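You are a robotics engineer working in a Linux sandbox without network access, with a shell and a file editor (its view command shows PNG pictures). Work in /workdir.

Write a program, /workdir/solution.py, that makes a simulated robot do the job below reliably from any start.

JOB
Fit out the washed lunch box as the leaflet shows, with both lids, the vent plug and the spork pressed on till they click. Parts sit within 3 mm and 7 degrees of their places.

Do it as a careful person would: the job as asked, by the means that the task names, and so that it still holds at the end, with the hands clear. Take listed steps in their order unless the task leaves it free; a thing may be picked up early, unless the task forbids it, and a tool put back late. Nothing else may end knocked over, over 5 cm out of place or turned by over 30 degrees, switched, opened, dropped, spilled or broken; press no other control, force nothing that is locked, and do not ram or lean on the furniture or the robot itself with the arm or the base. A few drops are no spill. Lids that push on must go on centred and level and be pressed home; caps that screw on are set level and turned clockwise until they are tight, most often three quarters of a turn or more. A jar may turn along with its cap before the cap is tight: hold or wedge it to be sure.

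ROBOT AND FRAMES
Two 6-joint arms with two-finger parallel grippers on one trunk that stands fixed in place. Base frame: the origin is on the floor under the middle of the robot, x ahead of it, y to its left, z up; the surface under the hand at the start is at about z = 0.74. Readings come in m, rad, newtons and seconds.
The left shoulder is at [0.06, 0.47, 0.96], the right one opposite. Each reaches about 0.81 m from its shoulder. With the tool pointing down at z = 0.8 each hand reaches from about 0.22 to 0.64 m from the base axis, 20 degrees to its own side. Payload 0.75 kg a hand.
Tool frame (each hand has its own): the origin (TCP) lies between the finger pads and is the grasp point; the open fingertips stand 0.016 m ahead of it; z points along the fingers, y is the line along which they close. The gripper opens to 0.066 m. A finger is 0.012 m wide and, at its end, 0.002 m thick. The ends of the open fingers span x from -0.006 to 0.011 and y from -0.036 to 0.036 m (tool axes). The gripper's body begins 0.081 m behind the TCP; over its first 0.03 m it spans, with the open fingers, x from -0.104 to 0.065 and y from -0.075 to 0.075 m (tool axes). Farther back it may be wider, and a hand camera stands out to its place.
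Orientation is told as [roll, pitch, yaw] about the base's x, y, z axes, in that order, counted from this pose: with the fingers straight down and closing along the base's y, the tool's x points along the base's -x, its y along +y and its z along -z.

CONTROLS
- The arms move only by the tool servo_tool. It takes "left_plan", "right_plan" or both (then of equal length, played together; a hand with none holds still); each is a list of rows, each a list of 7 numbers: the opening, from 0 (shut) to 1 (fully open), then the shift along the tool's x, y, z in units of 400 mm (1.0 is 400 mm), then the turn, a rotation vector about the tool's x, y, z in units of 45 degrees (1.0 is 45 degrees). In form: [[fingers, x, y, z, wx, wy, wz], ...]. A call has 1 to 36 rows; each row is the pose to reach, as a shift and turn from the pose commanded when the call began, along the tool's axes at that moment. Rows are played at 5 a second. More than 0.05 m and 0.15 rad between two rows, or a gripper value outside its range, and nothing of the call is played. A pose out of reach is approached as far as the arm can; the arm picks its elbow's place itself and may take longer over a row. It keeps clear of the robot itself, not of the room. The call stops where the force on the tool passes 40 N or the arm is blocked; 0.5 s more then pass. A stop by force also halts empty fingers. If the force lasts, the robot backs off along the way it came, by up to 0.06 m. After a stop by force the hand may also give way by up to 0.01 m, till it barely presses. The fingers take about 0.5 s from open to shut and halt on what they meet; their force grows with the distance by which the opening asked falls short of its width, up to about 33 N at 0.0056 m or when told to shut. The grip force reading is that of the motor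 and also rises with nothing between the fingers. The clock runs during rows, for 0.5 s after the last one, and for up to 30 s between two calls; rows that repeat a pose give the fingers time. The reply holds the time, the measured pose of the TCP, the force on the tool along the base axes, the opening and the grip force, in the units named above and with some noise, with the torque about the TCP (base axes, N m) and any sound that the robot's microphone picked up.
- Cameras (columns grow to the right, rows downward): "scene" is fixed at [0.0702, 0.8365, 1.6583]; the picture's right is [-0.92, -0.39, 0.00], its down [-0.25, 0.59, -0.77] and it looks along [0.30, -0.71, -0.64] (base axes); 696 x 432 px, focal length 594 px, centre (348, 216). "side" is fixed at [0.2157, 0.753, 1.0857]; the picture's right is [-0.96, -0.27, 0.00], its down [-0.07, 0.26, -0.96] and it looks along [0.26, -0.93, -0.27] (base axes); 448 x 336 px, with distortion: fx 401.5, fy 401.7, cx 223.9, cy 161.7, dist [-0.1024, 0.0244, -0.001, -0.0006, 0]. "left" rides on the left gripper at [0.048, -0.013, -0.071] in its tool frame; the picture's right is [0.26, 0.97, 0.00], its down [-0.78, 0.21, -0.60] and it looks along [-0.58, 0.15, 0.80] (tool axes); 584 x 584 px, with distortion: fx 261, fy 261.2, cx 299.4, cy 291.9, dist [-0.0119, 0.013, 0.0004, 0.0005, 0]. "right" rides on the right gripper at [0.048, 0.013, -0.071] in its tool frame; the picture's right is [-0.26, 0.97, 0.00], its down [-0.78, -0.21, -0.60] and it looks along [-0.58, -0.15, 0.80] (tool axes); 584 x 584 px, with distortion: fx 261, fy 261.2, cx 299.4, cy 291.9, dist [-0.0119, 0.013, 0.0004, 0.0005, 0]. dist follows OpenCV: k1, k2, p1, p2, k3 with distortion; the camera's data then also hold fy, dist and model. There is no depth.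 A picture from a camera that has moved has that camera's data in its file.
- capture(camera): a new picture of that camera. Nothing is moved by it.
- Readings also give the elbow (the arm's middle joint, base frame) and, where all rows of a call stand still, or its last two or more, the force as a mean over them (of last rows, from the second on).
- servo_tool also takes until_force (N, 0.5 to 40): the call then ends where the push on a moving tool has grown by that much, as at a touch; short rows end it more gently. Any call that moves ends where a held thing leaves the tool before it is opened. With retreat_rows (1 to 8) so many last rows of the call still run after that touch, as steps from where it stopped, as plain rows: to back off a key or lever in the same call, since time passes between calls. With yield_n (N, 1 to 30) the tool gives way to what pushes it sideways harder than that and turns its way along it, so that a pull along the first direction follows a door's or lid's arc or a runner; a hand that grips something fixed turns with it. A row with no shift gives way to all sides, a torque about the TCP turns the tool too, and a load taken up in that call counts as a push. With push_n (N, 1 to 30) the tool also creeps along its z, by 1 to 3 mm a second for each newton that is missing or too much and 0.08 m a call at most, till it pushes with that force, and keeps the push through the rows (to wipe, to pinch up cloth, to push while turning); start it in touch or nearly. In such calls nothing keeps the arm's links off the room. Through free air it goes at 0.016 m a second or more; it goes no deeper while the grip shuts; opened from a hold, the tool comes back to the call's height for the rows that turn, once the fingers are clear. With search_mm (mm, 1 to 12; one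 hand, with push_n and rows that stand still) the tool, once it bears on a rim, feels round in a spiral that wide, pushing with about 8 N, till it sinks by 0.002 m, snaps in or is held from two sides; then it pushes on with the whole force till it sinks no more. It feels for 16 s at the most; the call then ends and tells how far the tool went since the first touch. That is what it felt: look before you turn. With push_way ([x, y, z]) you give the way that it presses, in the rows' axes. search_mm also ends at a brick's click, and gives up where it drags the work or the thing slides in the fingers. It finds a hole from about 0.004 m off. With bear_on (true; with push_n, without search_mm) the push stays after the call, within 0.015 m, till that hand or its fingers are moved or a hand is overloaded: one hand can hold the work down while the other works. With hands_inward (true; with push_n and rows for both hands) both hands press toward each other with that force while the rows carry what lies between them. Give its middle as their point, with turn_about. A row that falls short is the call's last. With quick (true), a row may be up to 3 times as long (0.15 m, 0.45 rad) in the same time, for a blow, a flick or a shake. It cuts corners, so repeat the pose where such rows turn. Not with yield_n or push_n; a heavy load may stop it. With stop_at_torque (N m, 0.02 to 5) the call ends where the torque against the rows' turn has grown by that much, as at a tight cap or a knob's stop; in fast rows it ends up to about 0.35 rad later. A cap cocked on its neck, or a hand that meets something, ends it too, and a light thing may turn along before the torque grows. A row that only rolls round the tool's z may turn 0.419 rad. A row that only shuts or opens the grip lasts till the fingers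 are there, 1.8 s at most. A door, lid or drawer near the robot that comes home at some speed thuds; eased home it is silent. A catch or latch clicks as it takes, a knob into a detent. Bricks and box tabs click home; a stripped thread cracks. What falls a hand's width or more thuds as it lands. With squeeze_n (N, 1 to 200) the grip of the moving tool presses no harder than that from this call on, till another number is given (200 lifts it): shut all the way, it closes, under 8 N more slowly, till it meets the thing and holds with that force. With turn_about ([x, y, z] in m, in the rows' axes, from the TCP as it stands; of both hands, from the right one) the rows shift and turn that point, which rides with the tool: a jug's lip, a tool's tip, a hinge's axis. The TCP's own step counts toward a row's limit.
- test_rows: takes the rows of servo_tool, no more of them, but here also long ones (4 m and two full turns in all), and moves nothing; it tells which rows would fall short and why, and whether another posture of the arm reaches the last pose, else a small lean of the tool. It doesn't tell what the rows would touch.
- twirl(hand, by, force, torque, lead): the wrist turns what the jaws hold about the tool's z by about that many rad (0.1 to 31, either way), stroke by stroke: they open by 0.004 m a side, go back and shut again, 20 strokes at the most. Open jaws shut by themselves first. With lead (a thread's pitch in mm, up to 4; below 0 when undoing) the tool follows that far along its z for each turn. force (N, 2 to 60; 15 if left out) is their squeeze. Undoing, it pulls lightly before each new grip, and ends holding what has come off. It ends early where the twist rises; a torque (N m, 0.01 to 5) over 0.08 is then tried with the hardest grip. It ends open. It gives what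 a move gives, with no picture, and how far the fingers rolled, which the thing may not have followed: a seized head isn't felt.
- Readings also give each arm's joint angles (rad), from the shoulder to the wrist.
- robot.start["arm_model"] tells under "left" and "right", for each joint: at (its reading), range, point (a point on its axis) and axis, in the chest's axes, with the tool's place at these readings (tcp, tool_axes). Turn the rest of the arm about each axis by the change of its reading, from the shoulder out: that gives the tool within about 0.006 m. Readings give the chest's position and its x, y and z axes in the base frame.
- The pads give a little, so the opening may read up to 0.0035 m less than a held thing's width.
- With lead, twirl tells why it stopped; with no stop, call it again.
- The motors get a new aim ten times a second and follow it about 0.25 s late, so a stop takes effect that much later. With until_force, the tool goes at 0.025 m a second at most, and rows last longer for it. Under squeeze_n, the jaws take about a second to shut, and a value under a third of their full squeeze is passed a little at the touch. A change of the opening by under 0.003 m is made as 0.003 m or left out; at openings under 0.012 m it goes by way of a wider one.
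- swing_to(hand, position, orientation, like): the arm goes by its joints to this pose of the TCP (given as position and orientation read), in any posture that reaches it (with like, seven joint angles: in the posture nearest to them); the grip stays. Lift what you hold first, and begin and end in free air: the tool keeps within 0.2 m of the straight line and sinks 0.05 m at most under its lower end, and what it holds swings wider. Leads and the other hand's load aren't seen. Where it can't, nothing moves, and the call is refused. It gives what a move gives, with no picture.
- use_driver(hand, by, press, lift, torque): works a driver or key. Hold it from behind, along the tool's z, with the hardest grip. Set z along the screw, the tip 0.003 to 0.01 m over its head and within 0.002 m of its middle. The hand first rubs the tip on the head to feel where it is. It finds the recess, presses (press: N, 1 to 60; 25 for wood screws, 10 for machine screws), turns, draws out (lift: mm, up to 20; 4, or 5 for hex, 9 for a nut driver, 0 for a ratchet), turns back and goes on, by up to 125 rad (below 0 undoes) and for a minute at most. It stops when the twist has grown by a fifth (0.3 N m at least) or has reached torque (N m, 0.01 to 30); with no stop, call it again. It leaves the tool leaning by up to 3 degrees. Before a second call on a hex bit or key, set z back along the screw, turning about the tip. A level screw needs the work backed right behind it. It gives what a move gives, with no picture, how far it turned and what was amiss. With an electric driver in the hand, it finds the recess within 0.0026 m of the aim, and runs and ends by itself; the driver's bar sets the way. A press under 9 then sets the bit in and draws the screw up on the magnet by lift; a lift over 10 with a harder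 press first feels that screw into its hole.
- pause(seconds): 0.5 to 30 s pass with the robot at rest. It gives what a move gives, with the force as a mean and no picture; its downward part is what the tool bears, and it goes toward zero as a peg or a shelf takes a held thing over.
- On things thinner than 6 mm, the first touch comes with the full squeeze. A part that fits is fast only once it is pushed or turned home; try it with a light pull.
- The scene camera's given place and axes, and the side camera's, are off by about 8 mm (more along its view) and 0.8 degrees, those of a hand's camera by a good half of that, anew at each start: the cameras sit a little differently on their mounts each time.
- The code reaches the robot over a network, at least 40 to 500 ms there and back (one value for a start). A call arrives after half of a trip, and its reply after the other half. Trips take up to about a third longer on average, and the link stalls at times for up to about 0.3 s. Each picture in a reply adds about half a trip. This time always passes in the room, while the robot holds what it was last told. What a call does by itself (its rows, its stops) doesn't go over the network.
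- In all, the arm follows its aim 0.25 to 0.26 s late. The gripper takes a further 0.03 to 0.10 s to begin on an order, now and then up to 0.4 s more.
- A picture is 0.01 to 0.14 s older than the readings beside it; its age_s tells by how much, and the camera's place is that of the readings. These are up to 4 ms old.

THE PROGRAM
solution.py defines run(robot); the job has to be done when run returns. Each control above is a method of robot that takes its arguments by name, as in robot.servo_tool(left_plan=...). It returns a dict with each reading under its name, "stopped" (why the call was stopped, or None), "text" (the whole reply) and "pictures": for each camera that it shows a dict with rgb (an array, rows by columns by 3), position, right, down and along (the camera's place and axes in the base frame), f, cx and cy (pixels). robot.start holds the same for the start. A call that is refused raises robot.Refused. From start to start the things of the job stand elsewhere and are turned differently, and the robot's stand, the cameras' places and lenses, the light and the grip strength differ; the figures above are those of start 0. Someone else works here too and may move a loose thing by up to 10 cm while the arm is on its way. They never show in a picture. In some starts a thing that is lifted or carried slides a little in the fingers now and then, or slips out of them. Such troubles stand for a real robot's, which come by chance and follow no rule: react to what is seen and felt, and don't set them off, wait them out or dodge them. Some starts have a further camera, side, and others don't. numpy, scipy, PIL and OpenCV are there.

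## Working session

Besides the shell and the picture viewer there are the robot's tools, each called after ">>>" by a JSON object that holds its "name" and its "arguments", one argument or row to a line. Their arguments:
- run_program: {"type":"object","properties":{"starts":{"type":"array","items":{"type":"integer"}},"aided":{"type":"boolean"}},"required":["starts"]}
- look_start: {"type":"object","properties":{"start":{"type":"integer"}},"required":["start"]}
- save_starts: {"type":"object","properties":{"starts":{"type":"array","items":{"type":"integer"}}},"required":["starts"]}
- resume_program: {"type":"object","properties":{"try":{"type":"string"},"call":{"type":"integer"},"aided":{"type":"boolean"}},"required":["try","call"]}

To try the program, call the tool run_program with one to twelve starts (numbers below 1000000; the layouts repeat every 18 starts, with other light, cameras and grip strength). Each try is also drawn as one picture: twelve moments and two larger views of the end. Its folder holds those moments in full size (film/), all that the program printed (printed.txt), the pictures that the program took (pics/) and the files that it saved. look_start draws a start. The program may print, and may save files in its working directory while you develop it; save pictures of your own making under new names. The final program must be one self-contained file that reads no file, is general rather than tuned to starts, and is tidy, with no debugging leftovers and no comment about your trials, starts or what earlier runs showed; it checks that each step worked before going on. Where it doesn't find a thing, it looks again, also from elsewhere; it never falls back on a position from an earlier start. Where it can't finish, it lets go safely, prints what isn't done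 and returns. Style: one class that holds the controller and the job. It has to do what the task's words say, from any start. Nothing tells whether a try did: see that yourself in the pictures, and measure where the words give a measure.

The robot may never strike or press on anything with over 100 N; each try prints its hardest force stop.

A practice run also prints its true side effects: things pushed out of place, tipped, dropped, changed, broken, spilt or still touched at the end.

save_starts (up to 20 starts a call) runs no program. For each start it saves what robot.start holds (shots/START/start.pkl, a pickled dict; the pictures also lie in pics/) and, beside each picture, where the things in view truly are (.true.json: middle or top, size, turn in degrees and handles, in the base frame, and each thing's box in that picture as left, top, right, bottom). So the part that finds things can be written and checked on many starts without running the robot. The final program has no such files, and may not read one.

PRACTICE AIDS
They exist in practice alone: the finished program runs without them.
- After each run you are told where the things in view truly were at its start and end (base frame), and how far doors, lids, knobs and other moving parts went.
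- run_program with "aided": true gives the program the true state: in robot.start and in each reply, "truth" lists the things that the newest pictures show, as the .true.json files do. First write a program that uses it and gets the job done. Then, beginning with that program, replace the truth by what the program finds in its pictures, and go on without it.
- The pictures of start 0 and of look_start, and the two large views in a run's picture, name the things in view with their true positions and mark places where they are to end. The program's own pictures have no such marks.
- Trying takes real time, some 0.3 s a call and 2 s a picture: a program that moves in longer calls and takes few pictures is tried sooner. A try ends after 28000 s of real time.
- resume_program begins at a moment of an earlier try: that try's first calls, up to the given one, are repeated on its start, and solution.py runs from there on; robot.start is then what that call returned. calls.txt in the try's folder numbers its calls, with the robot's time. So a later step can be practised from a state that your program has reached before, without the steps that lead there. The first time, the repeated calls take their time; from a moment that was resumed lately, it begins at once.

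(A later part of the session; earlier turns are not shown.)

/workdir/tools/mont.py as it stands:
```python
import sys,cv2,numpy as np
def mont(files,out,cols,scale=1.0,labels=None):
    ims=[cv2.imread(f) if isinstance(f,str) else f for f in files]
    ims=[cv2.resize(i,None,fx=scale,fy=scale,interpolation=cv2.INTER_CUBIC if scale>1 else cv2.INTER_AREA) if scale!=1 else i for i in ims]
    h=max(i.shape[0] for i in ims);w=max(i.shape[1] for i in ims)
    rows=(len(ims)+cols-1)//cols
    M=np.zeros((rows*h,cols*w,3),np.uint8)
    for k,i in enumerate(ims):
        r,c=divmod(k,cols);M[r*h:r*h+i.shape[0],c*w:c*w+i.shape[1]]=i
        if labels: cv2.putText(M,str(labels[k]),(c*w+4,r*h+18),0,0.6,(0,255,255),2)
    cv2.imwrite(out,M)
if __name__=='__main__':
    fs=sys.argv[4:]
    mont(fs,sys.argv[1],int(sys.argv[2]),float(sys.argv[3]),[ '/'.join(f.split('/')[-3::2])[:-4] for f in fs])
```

View /workdir/view/scenes0.png

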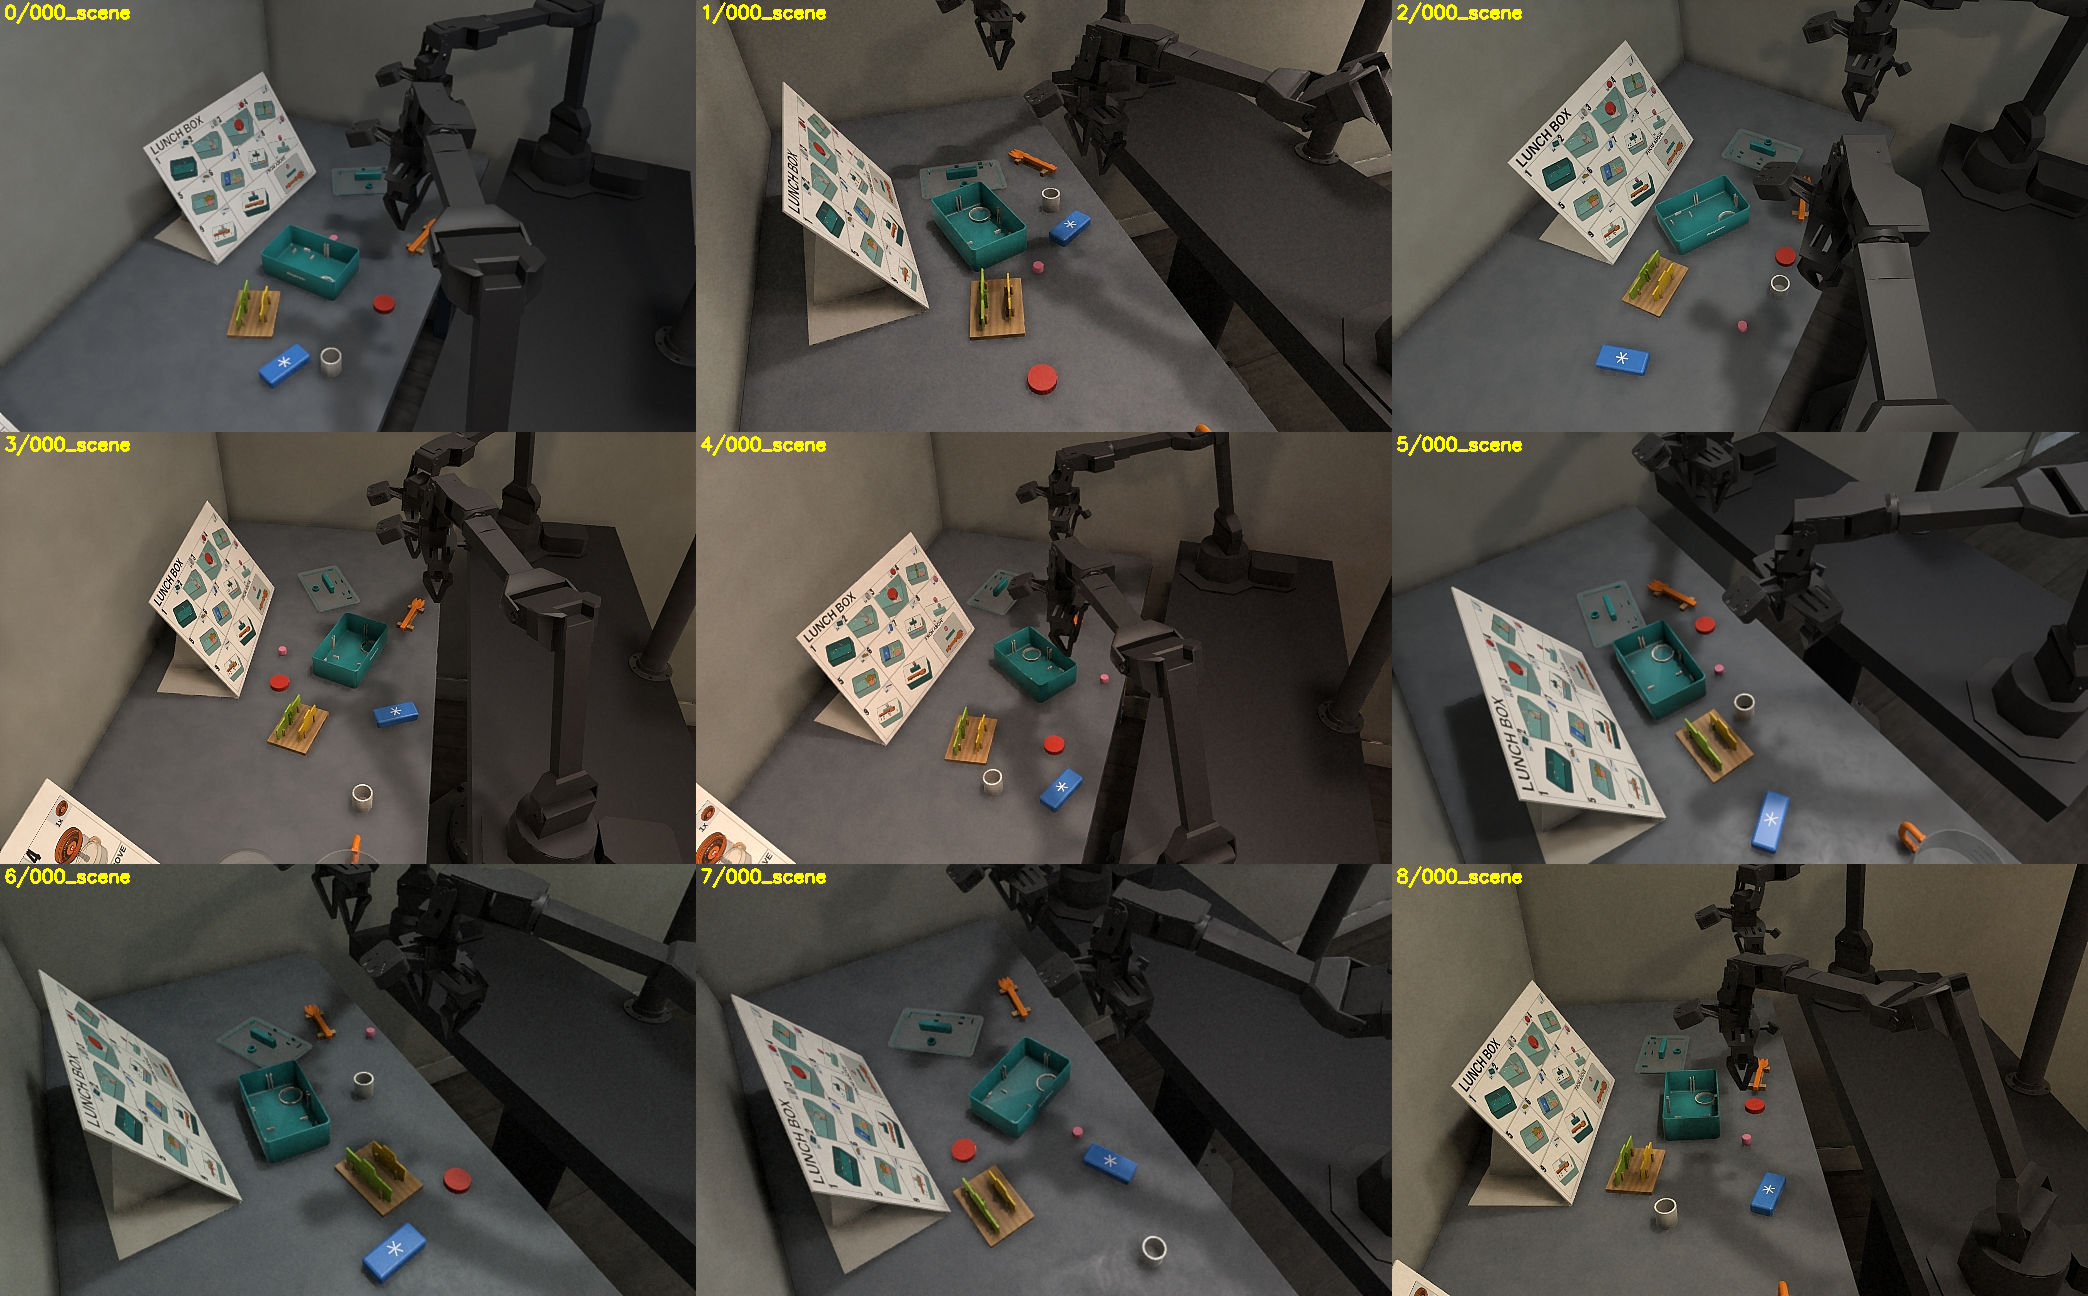

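View /workdir/view/scenes1.png

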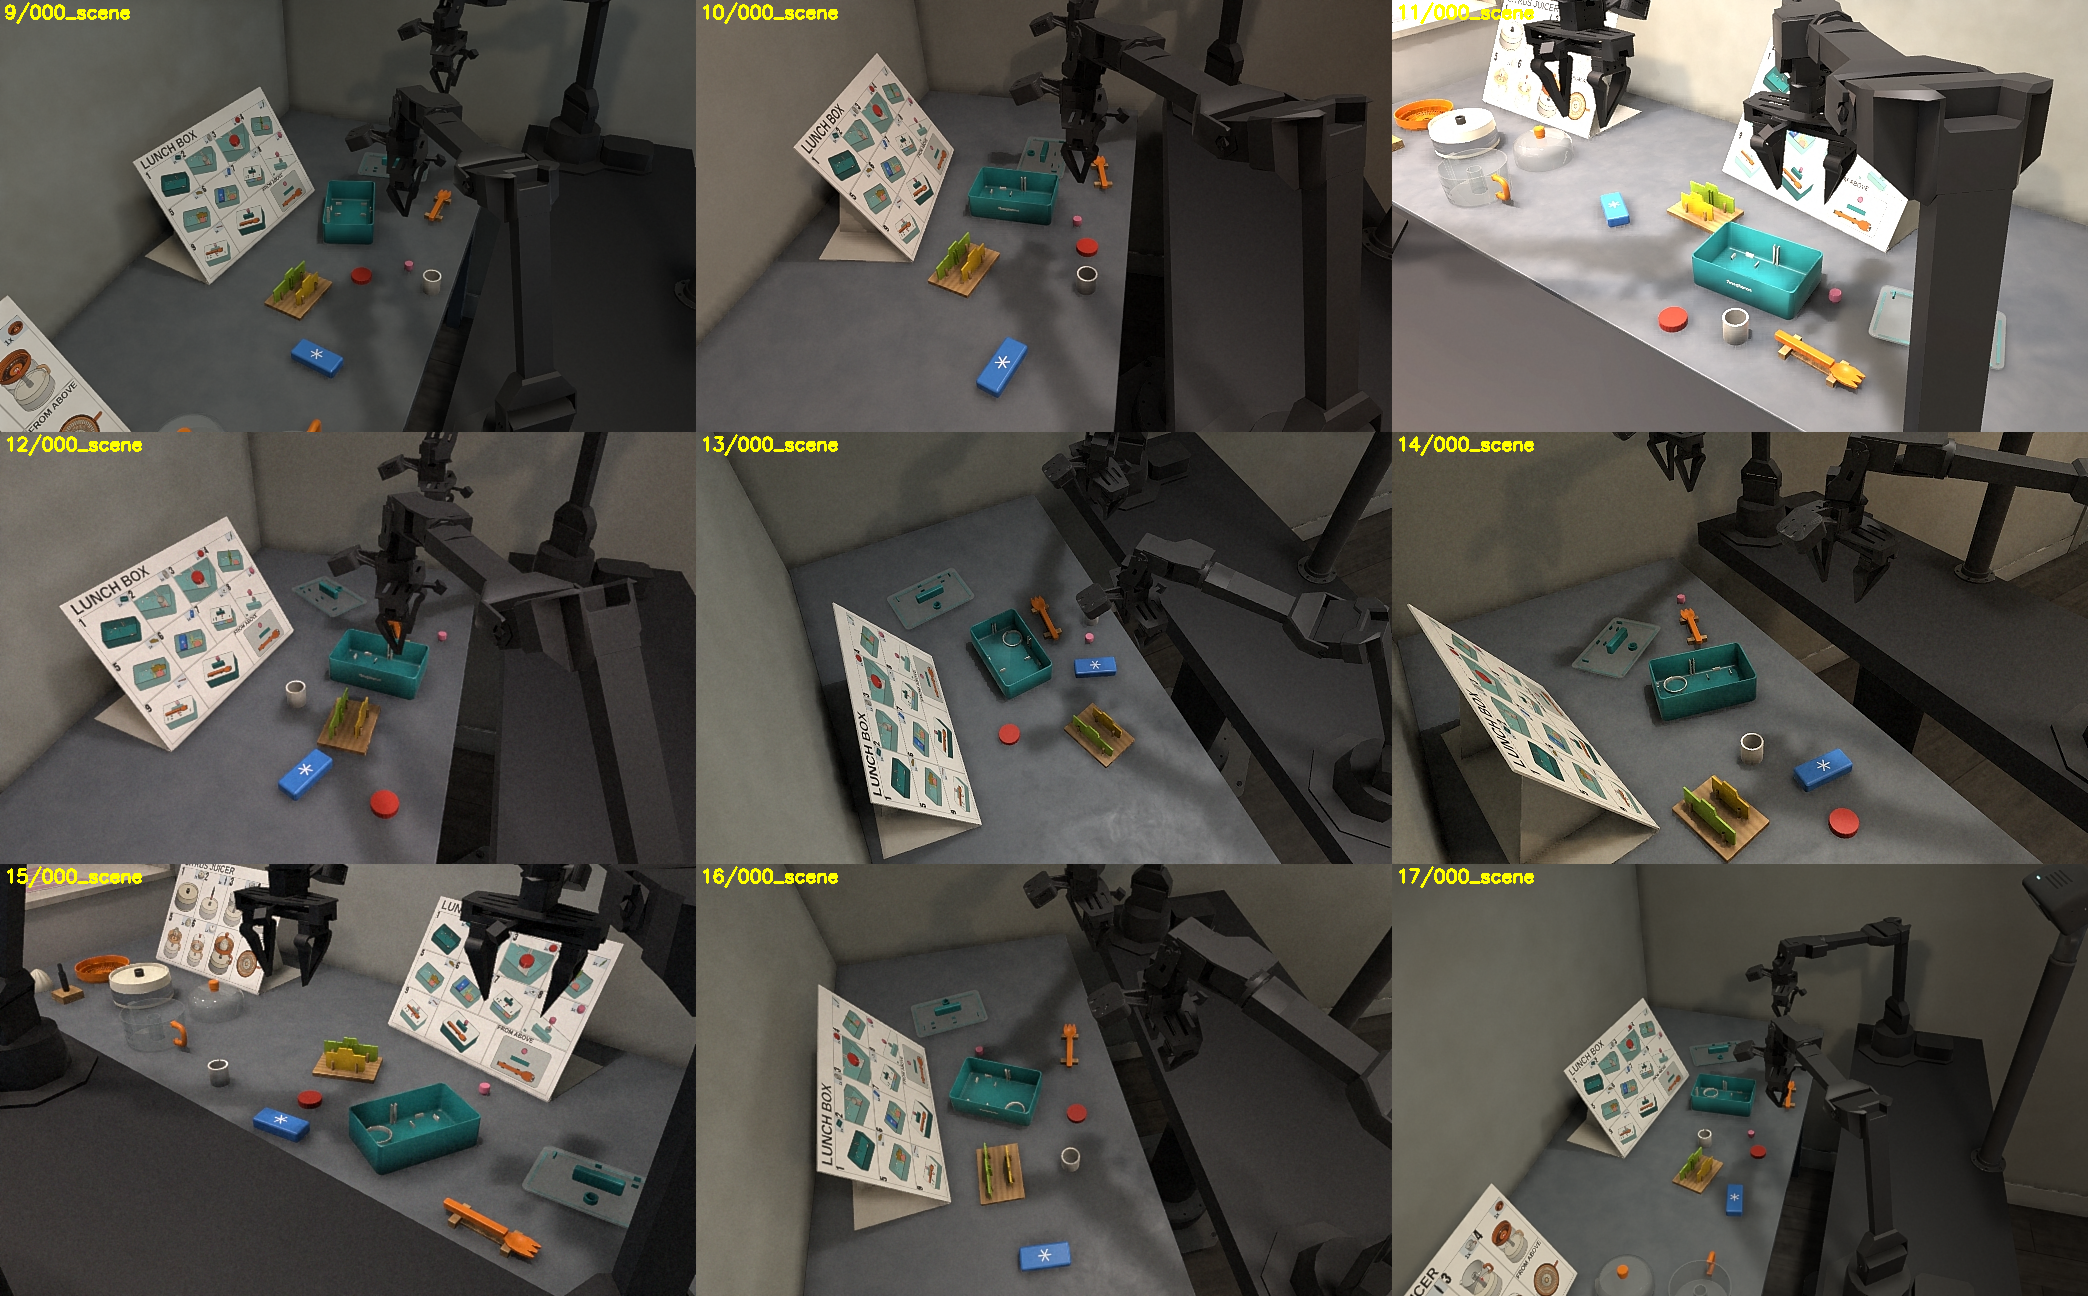

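View /workdir/view/leaf0.png

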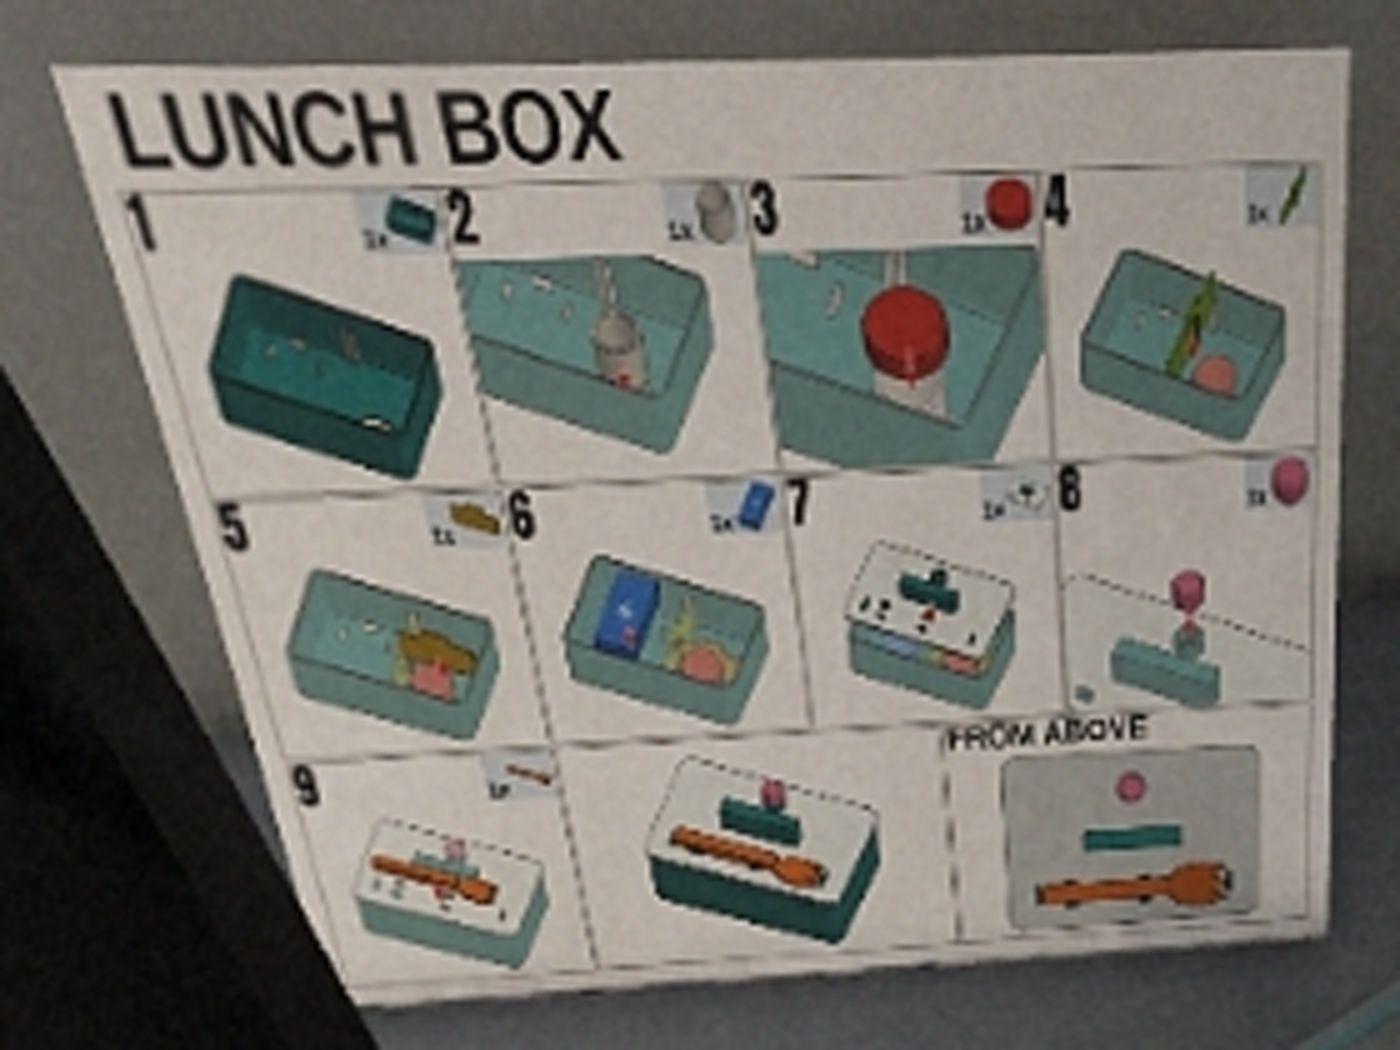

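>>> {"name": "look_start", "arguments": {
  "start": 5
}}

```text
time: 0.0
left_position: [0.3736, 0.1846, 0.9935]
left_orientation: [0.01, 0.012, -0.003]
left_wrist_force: [-0.9, -0.7, 0.3]
left_moment: [-0.02, -0.05, 0.0]
left_width: 0.066
left_gripper_force: 0.1
left_joint angles: [0.738, 0.244, 0.0, 1.471, 0.002, 1.442, 0.733]
left_elbow: [0.1569, 0.382, 1.2368]
right_position: [0.3266, -0.1334, 1.0449]
right_orientation: [-0.012, 0.01, 0.003]
right_wrist_force: [-0.4, -0.1, -0.3]
right_moment: [-0.01, -0.03, -0.02]
right_width: 0.066
right_gripper_force: 0.0
right_joint angles: [0.901, 0.253, 0.0, 1.286, 0.0, 1.62, 0.895]
right_elbow: [0.1429, -0.3661, 1.235]
chest position: [-0.0, -0.0001, 0.9602]
chest axes: [[1.0, 0.0, 0.0], [0.0, 1.0, 0.0], [0.0, 0.0, 1.0]]
pictures: runs/002_start5/pics/000_scene.png, runs/002_start5/pics/000_right.png, runs/002_start5/pics/000_left.png, runs/002_start5/pics/000_side.png
```

View /workdir/runs/002_start5/pics/000_scene.png

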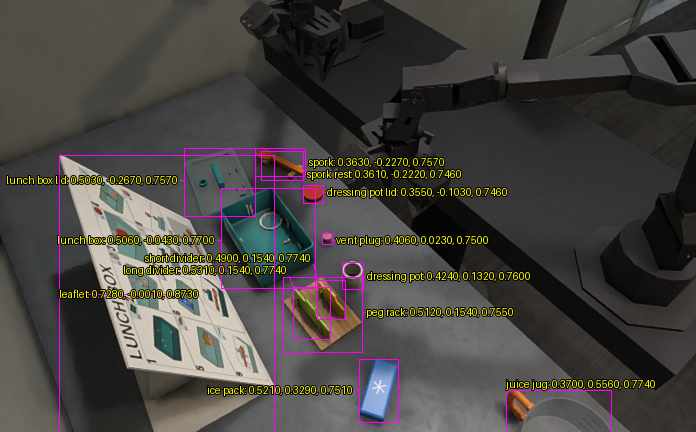

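```bash
cd /workdir; python3 tools/mont.py view/hands0.png 4 0.85 shots/{1,5,8,11,13,15}/pics/000_{left,right}.png
```

```text
(no output)
```

View /workdir/view/hands0.png

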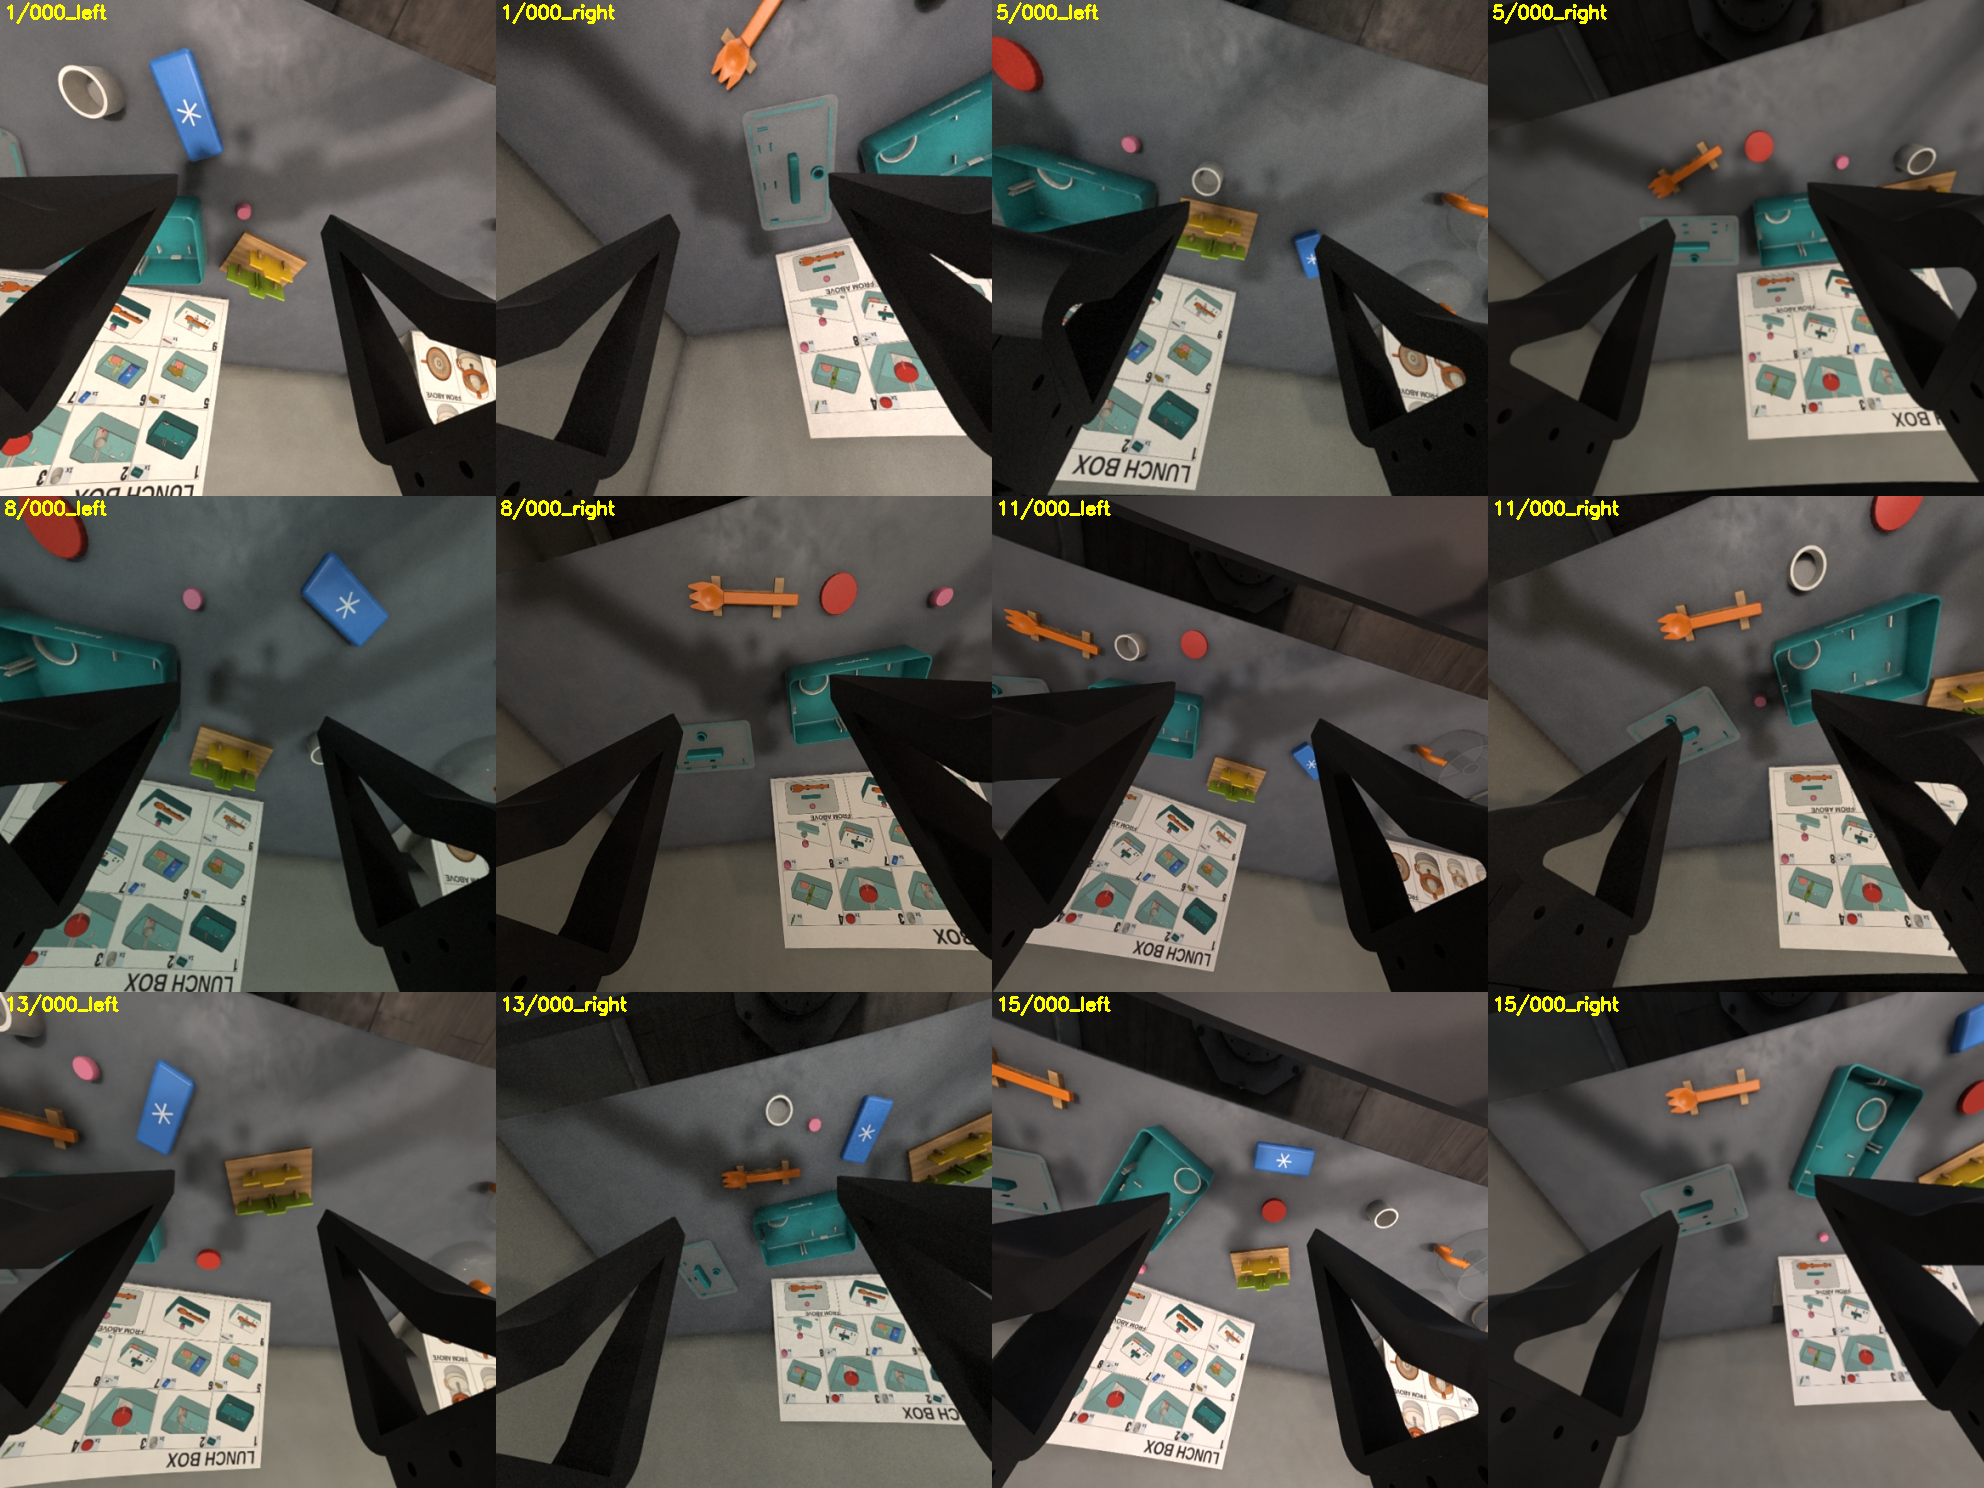

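```bash
cd /workdir; cat > solution.py <<'E'
import numpy as np, os, time, sys, pickle
def show(tag,r):
    print('----',tag, 'pics',list(r['pictures']), 'stopped',r['stopped'], [k for k in r])
    print(r['text'])
def run(robot):
    print(os.getcwd(), os.listdir('.'), os.path.exists('/workdir/tools'), sys.version, os.cpu_count())
    print(dir(robot))
    print(robot.start.get('truth'))
    t=time.time()
    r=robot.servo_tool(left_plan=[[1,0,0,0.05,0,0,0],[1,0,0,0.1,0,0,0]]); show('servo',r); print(time.time()-t)
    t=time.time()
    r=robot.capture(camera='left'); show('cap',r); print(time.time()-t)
    print(r.get('truth'))
    t=time.time()
    r=robot.pause(seconds=0.5); show('pause',r); print(time.time()-t)
    t=time.time()
    r=robot.test_rows(left_plan=[[1,-0.5,0,0.3,0,0,0],[1,-1.5,0,0.1,0,0,0]]); show('test',r); print(time.time()-t)
    t=time.time()
    r=robot.swing_to(hand='left',position=[0.4,0.2,0.95],orientation=[0,0,0]); show('swing',r); print(time.time()-t)
    t=time.time()
    r=robot.servo_tool(left_plan=[[0,0,0,0,0,0,0]]); show('servo',r); print(time.time()-t)
    t=time.time()
    r=robot.servo_tool(left_plan=[[0.5,0,0,0,0,0,0]],right_plan=[[0.5,0,0,0,0,0,0]]); show('servo',r); print(time.time()-t)
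    t=time.time()
    r=robot.capture(camera='scene'); show('cap',r); print(time.time()-t)
E
```

```text
(no output)
```

>>> {"name": "run_program", "arguments": {
  "starts": [0],
  "aided": true
}}

```text
start 0: the program ran to its end; ended at 9 s after 8 calls; force stops 0; side effects: none; picture: runs/003_start0/film.png
truly, at the start (base frame, m): lunch box middle [0.516, -0.016, 0.77], turned 173.0 degrees; dressing pot middle [0.368, 0.209, 0.76], turned 2.0 degrees; long divider middle [0.586, 0.152, 0.774], turned -70.0 degrees; short divider middle [0.547, 0.138, 0.774], turned -70.0 degrees; ice pack middle [0.449, 0.242, 0.751], turned -24.0 degrees; dressing pot lid middle [0.331, 0.022, 0.746], turned 104.0 degrees; lunch box lid middle [0.523, -0.385, 0.757], turned 26.0 degrees; vent plug middle [0.507, -0.121, 0.75], turned -131.0 degrees; spork middle [0.313, -0.211, 0.757], turned -102.0 degrees; spork rest middle [0.314, -0.206, 0.746], turned -102.0 degrees; peg rack middle [0.568, 0.145, 0.755], turned -70.0 degrees
truly, at the end (base frame, m): lunch box middle [0.516, -0.016, 0.77], turned 173.0 degrees; dressing pot middle [0.368, 0.209, 0.76], turned 2.0 degrees; long divider middle [0.586, 0.152, 0.774], turned -70.0 degrees; short divider middle [0.547, 0.138, 0.774], turned -70.0 degrees; ice pack middle [0.449, 0.242, 0.751], turned -24.0 degrees; dressing pot lid middle [0.331, 0.022, 0.746], turned 104.0 degrees; lunch box lid middle [0.523, -0.385, 0.757], turned 26.0 degrees; vent plug middle [0.507, -0.121, 0.75], turned -131.0 degrees; spork middle [0.313, -0.211, 0.757], turned -102.0 degrees; peg rack middle [0.568, 0.145, 0.755], turned -70.0 degrees; spork rest middle [0.314, -0.206, 0.746], turned -102.0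 degrees; juice jug middle [0.37, 0.557, 0.774], turned -90.0 degrees; dust cover middle [0.545, 0.575, 0.778], turned -90.0 degrees
t position', 'chest axes', 'truth', 'pictures']
time: 7.0
left_position: [0.4001, 0.2008, 0.9466]
left_orientation: [0.002, 0.007, 0.002]
left_wrist_force: [0.5, 0.0, 1.5]
left_mean force: [0.89, -0.74, 1.16]
left_moment: [0.04, 0.06, 0.0]
left_width: 0.0
left_gripper_force: 24.6
left_joint angles: [0.668, 0.304, 0.0, 1.545, 0.003, 1.3, 0.668]
left_elbow: [0.1752, 0.3791, 1.228]
right_position: [0.311, -0.1679, 1.0512]
right_orientation: [-0.011, 0.009, 0.004]
right_wrist_force: [-0.2, -0.6, 0.1]
right_mean force: [-0.1, -0.15, -0.43]
right_moment: [0.01, -0.01, -0.01]
right_width: 0.066
right_gripper_force: 0.0
right_joint angles: [0.876, 0.122, 0.0, 1.449, 0.0, 1.587, 0.873]
right_elbow: [0.1211, -0.3971, 1.2509]
left joints allow a turn about the tool's z of: [3.665, -2.269]
chest position: [0.0001, -0.0003, 0.96]
chest axes: [[1.0, 0.0, 0.0], [0.0, 1.0, 0.0], [0.0, 0.0, 1.0]]
1.2455461025238037
---- servo pics [] stopped None ['stopped', 'text', 'time', 'left_position', 'left_orientation', 'left_wrist_force', 'left_mean force', 'left_moment', 'left_width', 'left_gripper_force', 'left_joint angles', 'left_elbow', 'right_position', 'right_orientation', 'right_wrist_force', 'right_mean force', 'right_moment', 'right_width', 'right_gripper_force', 'right_joint angles', 'right_elbow', "left joints allow a turn about the tool's z of", "right joints allow a turn about the tool's z of", 'chest position', 'chest axes', 'truth', 'pictures']
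time: 8.4
left_position: [0.3999, 0.2014, 0.9457]
left_orientation: [0.009, 0.007, 0.004]
left_wrist_force: [-1.6, 1.5, 0.5]
left_mean force: [-0.51, 0.54, 0.78]
left_moment: [-0.06, -0.06, 0.04]
left_width: 0.033
left_gripper_force: 0.0
left_joint angles: [0.67, 0.305, 0.0, 1.545, -0.002, 1.302, 0.672]
left_elbow: [0.1752, 0.3791, 1.228]
right_position: [0.3111, -0.1677, 1.0512]
right_orientation: [-0.009, 0.009, 0.004]
right_wrist_force: [0.8, 1.7, 0.5]
right_mean force: [1.0, 0.95, 1.08]
right_moment: [-0.05, 0.09, 0.0]
right_width: 0.033
right_gripper_force: 0.0
right_joint angles: [0.876, 0.122, 0.0, 1.449, 0.0, 1.585, 0.873]
right_elbow: [0.1211, -0.3971, 1.2509]
left joints allow a turn about the tool's z of: [3.665, -2.269]
right joints allow a turn about the tool's z of: [2.094, -3.84]
chest position: [0.0001, -0.0003, 0.96]
chest axes: [[1.0, 0.0, 0.0], [0.0, 1.0, 0.0], [0.0, 0.0, 1.0]]
0.8259289264678955
---- cap pics ['scene'] stopped None ['stopped', 'text', 'taken', 'truth', 'pictures']
taken
0.7081644535064697
```

```bash
cd /workdir; ls -R runs/003_start0 | head -40; cut -c1-900 runs/003_start0/printed.txt | head -120; cat runs/003_start0/calls.txt | cut -c1-300
```

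```text
runs/003_start0:
calls.txt
film
film.png
pics
printed.txt
solution.py

runs/003_start0/film:
00_0s.png
01_0s.png
02_5s.png
03_5s.png
04_5s.png
05_5s.png
06_9s.png
07_9s.png
08_9s.png
09_9s.png
10_9s.png
11_9s.png

runs/003_start0/pics:
000_left.json
000_left.png
000_right.json
000_right.png
000_scene.json
000_scene.png
000_side.json
000_side.png
002_left.json
002_left.png
009_scene.json
009_scene.png
/workdir/runs/003_start0 ['.link', 'solution.py', 'printed.txt', 'pics'] True 3.13.15 (main, Aug  5 2026, 12:25:43) [GCC 15.3.0] 2
['Refused', '__class__', '__delattr__', '__dict__', '__dir__', '__doc__', '__eq__', '__firstlineno__', '__format__', '__ge__', '__getattr__', '__getattribute__', '__getstate__', '__gt__', '__hash__', '__init__', '__init_subclass__', '__le__', '__lt__', '__module__', '__ne__', '__new__', '__reduce__', '__reduce_ex__', '__repr__', '__setattr__', '__sizeof__', '__static_attributes__', '__str__', '__subclasshook__', '__weakref__', '_answer', '_n', 'start']
[{'name': 'lunch box', 'centre': [0.516, -0.016, 0.77], 'size': [0.186, 0.118, 0.06], 'yaw': 173.0, 'tilt': 0, 'foot_top_z': [0.74, 0.8]}, {'name': 'dressing pot', 'centre': [0.368, 0.209, 0.76], 'size': [0.038, 0.038, 0.04], 'yaw': 2.0, 'tilt': 0, 'foot_top_z': [0.74, 0.78]}, {'name': 'long divider', 'centre': [0.586, 0.152, 0.774], 'size': [0.111, 0.009, 0.048], 'yaw': -70.0, 'tilt': 0, 'foot_top_z': [0.75, 0.798]}, {'name': 'short divider', 'centre': [0.547, 0.138, 0.774], 'size': [0.079, 0.003, 0.048], 'yaw': -70.0, 'tilt': 0, 'foot_top_z': [0.75, 0.798]}, {'name': 'ice pack', 'centre': [0.449, 0.242, 0.751], 'size': [0.042, 0.094, 0.022], 'yaw': -24.0, 'tilt': 0, 'foot_top_z': [0.74, 0.762]}, {'name': 'dressing pot lid', 'centre': [0.331, 0.022, 0.746], 'size': [0.045, 0.045, 0.012], 'yaw':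 104.0, 'tilt': 0, 'foot_top_z': [0.74, 0.752]}, {'name': 'lunch box lid', 'centre': [0.523, -
---- servo pics [] stopped None ['stopped', 'text', 'time', 'left_position', 'left_orientation', 'left_wrist_force', 'left_moment', 'left_width', 'left_gripper_force', 'left_joint angles', 'left_elbow', 'right_position', 'right_orientation', 'right_wrist_force', 'right_moment', 'right_width', 'right_gripper_force', 'right_joint angles', 'right_elbow', "left joints allow a turn about the tool's z of", 'chest position', 'chest axes', 'truth', 'pictures']
time: 1.2
left_position: [0.2688, 0.1051, 1.0327]
left_orientation: [0.018, 0.012, -0.004]
left_wrist_force: [1.4, -2.2, 0.4]
left_moment: [0.04, 0.01, 0.02]
left_width: 0.066
left_gripper_force: 0.0
left_joint angles: [1.051, 0.223, 0.0, 1.37, 0.002, 1.569, 1.045]
left_elbow: [0.1219, 0.3621, 1.239]
right_position: [0.3108, -0.1679, 1.051]
right_orientation: [-0.011, 0.009, 0.004]
right_wrist_force: [0.2, -1.0, -0.4]
right_moment: [0.02, -0.04, 0.02]
right_width: 0.066
right_gripper_force: 0.1
right_joint angles: [0.878, 0.122, 0.0, 1.449, 0.002, 1.587, 0.873]
right_elbow: [0.1211, -0.3971, 1.2509]
left joints allow a turn about the tool's z of: [4.014, -1.92]
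chest position: [0.0001, -0.0003, 0.96]
chest axes: [[1.0, 0.0, 0.0], [0.0, 1.0, 0.0], [0.0, 0.0, 1.0]]
0.8364343643188477
---- cap pics ['left'] stopped None ['stopped', 'text', 'taken', 'truth', 'pictures']
taken
0.8798189163208008
[{'name': 'lunch box', 'centre': [0.516, -0.016, 0.77], 'size': [0.186, 0.118, 0.06], 'yaw': 173.0, 'tilt': 0, 'foot_top_z': [0.74, 0.8]}, {'name': 'dressing pot', 'centre': [0.368, 0.209, 0.76], 'size': [0.038, 0.038, 0.04], 'yaw': 2.0, 'tilt': 0, 'foot_top_z': [0.74, 0.78]}, {'name': 'long divider', 'centre': [0.586, 0.152, 0.774], 'size': [0.111, 0.009, 0.048], 'yaw': -70.0, 'tilt': 0, 'foot_top_z': [0.75, 0.798]}, {'name': 'short divider', 'centre': [0.547, 0.138, 0.774], 'size': [0.079, 0.003, 0.048], 'yaw': -70.0, 'tilt': 0, 'foot_top_z': [0.75, 0.798]}, {'name': 'ice pack', 'centre': [0.449, 0.242, 0.751], 'size': [0.042, 0.094, 0.022], 'yaw': -24.0, 'tilt': 0, 'foot_top_z': [0.74, 0.762]}, {'name': 'dressing pot lid', 'centre': [0.331, 0.022, 0.746], 'size': [0.045, 0.045, 0.012], 'yaw': 104.0, 'tilt': 0, 'foot_top_z': [0.74, 0.752]}, {'name': 'lunch box lid', 'centre': [0.523, -
---- pause pics [] stopped None ['stopped', 'text', 'time', 'left_position', 'left_orientation', 'left_wrist_force', 'left_mean force', 'left_moment', 'left_width', 'left_gripper_force', 'left_joint angles', 'left_elbow', 'right_position', 'right_orientation', 'right_wrist_force', 'right_mean force', 'right_moment', 'right_width', 'right_gripper_force', 'right_joint angles', 'right_elbow', 'chest position', 'chest axes', 'truth', 'pictures']
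time: 3.3
left_position: [0.2687, 0.1057, 1.0319]
left_orientation: [0.018, 0.012, -0.004]
left_wrist_force: [1.2, -3.5, 0.8]
left_mean force: [1.54, -2.72, 1.2]
left_moment: [0.03, 0.0, 0.0]
left_width: 0.066
left_gripper_force: 0.1
left_joint angles: [1.049, 0.223, 0.0, 1.374, 0.002, 1.567, 1.045]
left_elbow: [0.1219, 0.3621, 1.239]
right_position: [0.3109, -0.1679, 1.0511]
right_orientation: [-0.011, 0.009, 0.004]
right_wrist_force: [0.1, -0.6, -0.7]
right_mean force: [-0.36, -0.35, -0.28]
right_moment: [0.03, 0.0, -0.02]
right_width: 0.066
right_gripper_force: 0.0
right_joint angles: [0.878, 0.122, 0.0, 1.449, 0.002, 1.587, 0.873]
right_elbow: [0.1211, -0.3971, 1.2509]
chest position: [0.0001, -0.0003, 0.96]
chest axes: [[1.0, 0.0, 0.0], [0.0, 1.0, 0.0], [0.0, 0.0, 1.0]]
1.030076503753662
---- test pics [] stopped None ['stopped', 'text', 'left hand would fall short', 'truth', 'pictures']
left hand would fall short: row 2 (row 2: the arm is stretched; short by 0.362 m and 0.0 rad; no clear posture reaches the last pose from here)
0.4421851634979248
---- swing pics [] stopped None ['stopped', 'text', 'time', 'left_position', 'left_orientation', 'left_wrist_force', 'left_moment', 'left_width', 'left_gripper_force', 'left_joint angles', 'left_elbow', 'right_position', 'right_orientation', 'right_wrist_force', 'right_moment', 'right_width', 'right_gripper_force', 'right_joint angles', 'right_elbow', 'chest position', 'chest axes', 'truth', 'pictures']
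time: 5.4
left_position: [0.3999, 0.2007, 0.9485]
left_orientation: [0.002, 0.009, 0.002]
left_wrist_force: [0.8, -0.5, 1.4]
left_moment: [0.02, 0.05, 0.01]
left_width: 0.066
left_gripper_force: 0.0
left_joint angles: [0.668, 0.304, 0.0, 1.539, 0.003, 1.309, 0.668]
left_elbow: [0.1751, 0.3791, 1.2289]
right_position: [0.3109, -0.1679, 1.0512]
right_orientation: [-0.011, 0.009, 0.004]
right_wrist_force: [-1.0, 0.0, 0.0]
right_moment: [0.0, -0.02, 0.0]
right_width: 0.066
right_gripper_force: 0.0
right_joint angles: [0.878, 0.122, 0.0, 1.449, 0.002, 1.587, 0.873]
right_elbow: [0.1211, -0.3971, 1.2509]
chest position: [0.0001, -0.0003, 0.96]
chest axes: [[1.0, 0.0, 0.0], [0.0, 1.0, 0.0], [0.0, 0.0, 1.0]]
1.1334502696990967
---- servo pics [] stopped None ['stopped', 'text', 'time', 'left_position', 'left_orientation', 'left_wrist_force', 'left_mean force', 'left_moment', 'left_width', 'left_gripper_force', 'left_joint angles', 'left_elbow', 'right_position', 'right_orientation', 'right_wrist_force', 'right_mean force', 'right_moment', 'right_width', 'right_gripper_force', 'right_joint angles', 'right_elbow', "left joints allow a turn about the tool's z of", 'chest position', 'chest axes', 'truth', 'pictures']
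time: 7.0
left_position: [0.4001, 0.2008, 0.9466]
left_orientation: [0.002, 0.007, 0.002]
left_wrist_force: [0.5, 0.0, 1.5]
left_mean force: [0.89, -0.74, 1.16]
left_moment: [0.04, 0.06, 0.0]
left_width: 0.0
left_gripper_force: 24.6
left_joint angles: [0.668, 0.304, 0.0, 1.545, 0.003, 1.3, 0.668]
left_elbow: [0.1752, 0.3791, 1.228]
right_position: [0.311, -0.1679, 1.0512]
right_orientation: [-0.011, 0.009, 0.004]
right_wrist_force: [-0.2, -0.6, 0.1]
right_mean force: [-0.1, -0.15, -0.43]
right_moment: [0.01, -0.01, -0.01]
right_width: 0.066
right_gripper_force: 0.0
right_joint angles: [0.876, 0.122, 0.0, 1.449, 0.0, 1.587, 0.873]
right_elbow: [0.1211, -0.3971, 1.2509]
left joints allow a turn about the tool's z of: [3.665, -2.269]
chest position: [0.0001, -0.0003, 0.96]
chest axes: [[1.0, 0.0, 0.0], [0.0, 1.0, 0.0], [0.0, 0.0, 1.0]]
1.2455461025238037
---- servo pics [] stopped None ['stopped', 'text', 'time', 'left_position', 'left_orientation', 'left_wrist_force', 'left_mean force', 'left_moment', 'left_width', 'left_gripper_force', 'left_joint angles', 'left_elbow', 'right_position', 'right_orientation', 'right_wrist_force', 'right_mean force', 'right_moment', 'right_width', 'right_gripper_force', 'right_joint angles', 'right_elbow', "left joints allow a turn about the tool's z of", "right joints allow a turn about the tool's z of", 'chest position', 'chest axes', 'truth', 'pictures']
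time: 8.4
left_position: [0.3999, 0.2014, 0.9457]
left_orientation: [0.009, 0.007, 0.004]
left_wrist_force: [-1.6, 1.5, 0.5]
left_mean force: [-0.51, 0.54, 0.78]
left_moment: [-0.06, -0.06, 0.04]
left_width: 0.033
left_gripper_force: 0.0
left_joint angles: [0.67, 0.305, 0.0, 1.545, -0.002, 1.302, 0.672]
left_elbow: [0.1752, 0.3791, 1.228]
right_position: [0.3111, -0.1677, 1.0512]
right_orientation: [-0.009, 0.009, 0.004]
right_wrist_force: [0.8, 1.7, 0.5]
right_mean force: [1.0, 0.95, 1.08]
right_moment: [-0.05, 0.09, 0.0]
right_width: 0.033
right_gripper_force: 0.0
right_joint angles: [0.876, 0.122, 0.0, 1.449, 0.0, 1.585, 0.873]
right_elbow: [0.1211, -0.3971, 1.2509]
1 1.2 s servo_tool
2 1.6 s capture
3 3.3 s pause
4 3.8 s test_rows
5 5.4 s swing_to
6 7.0 s servo_tool
7 8.4 s servo_tool
8 8.9 s capture
```

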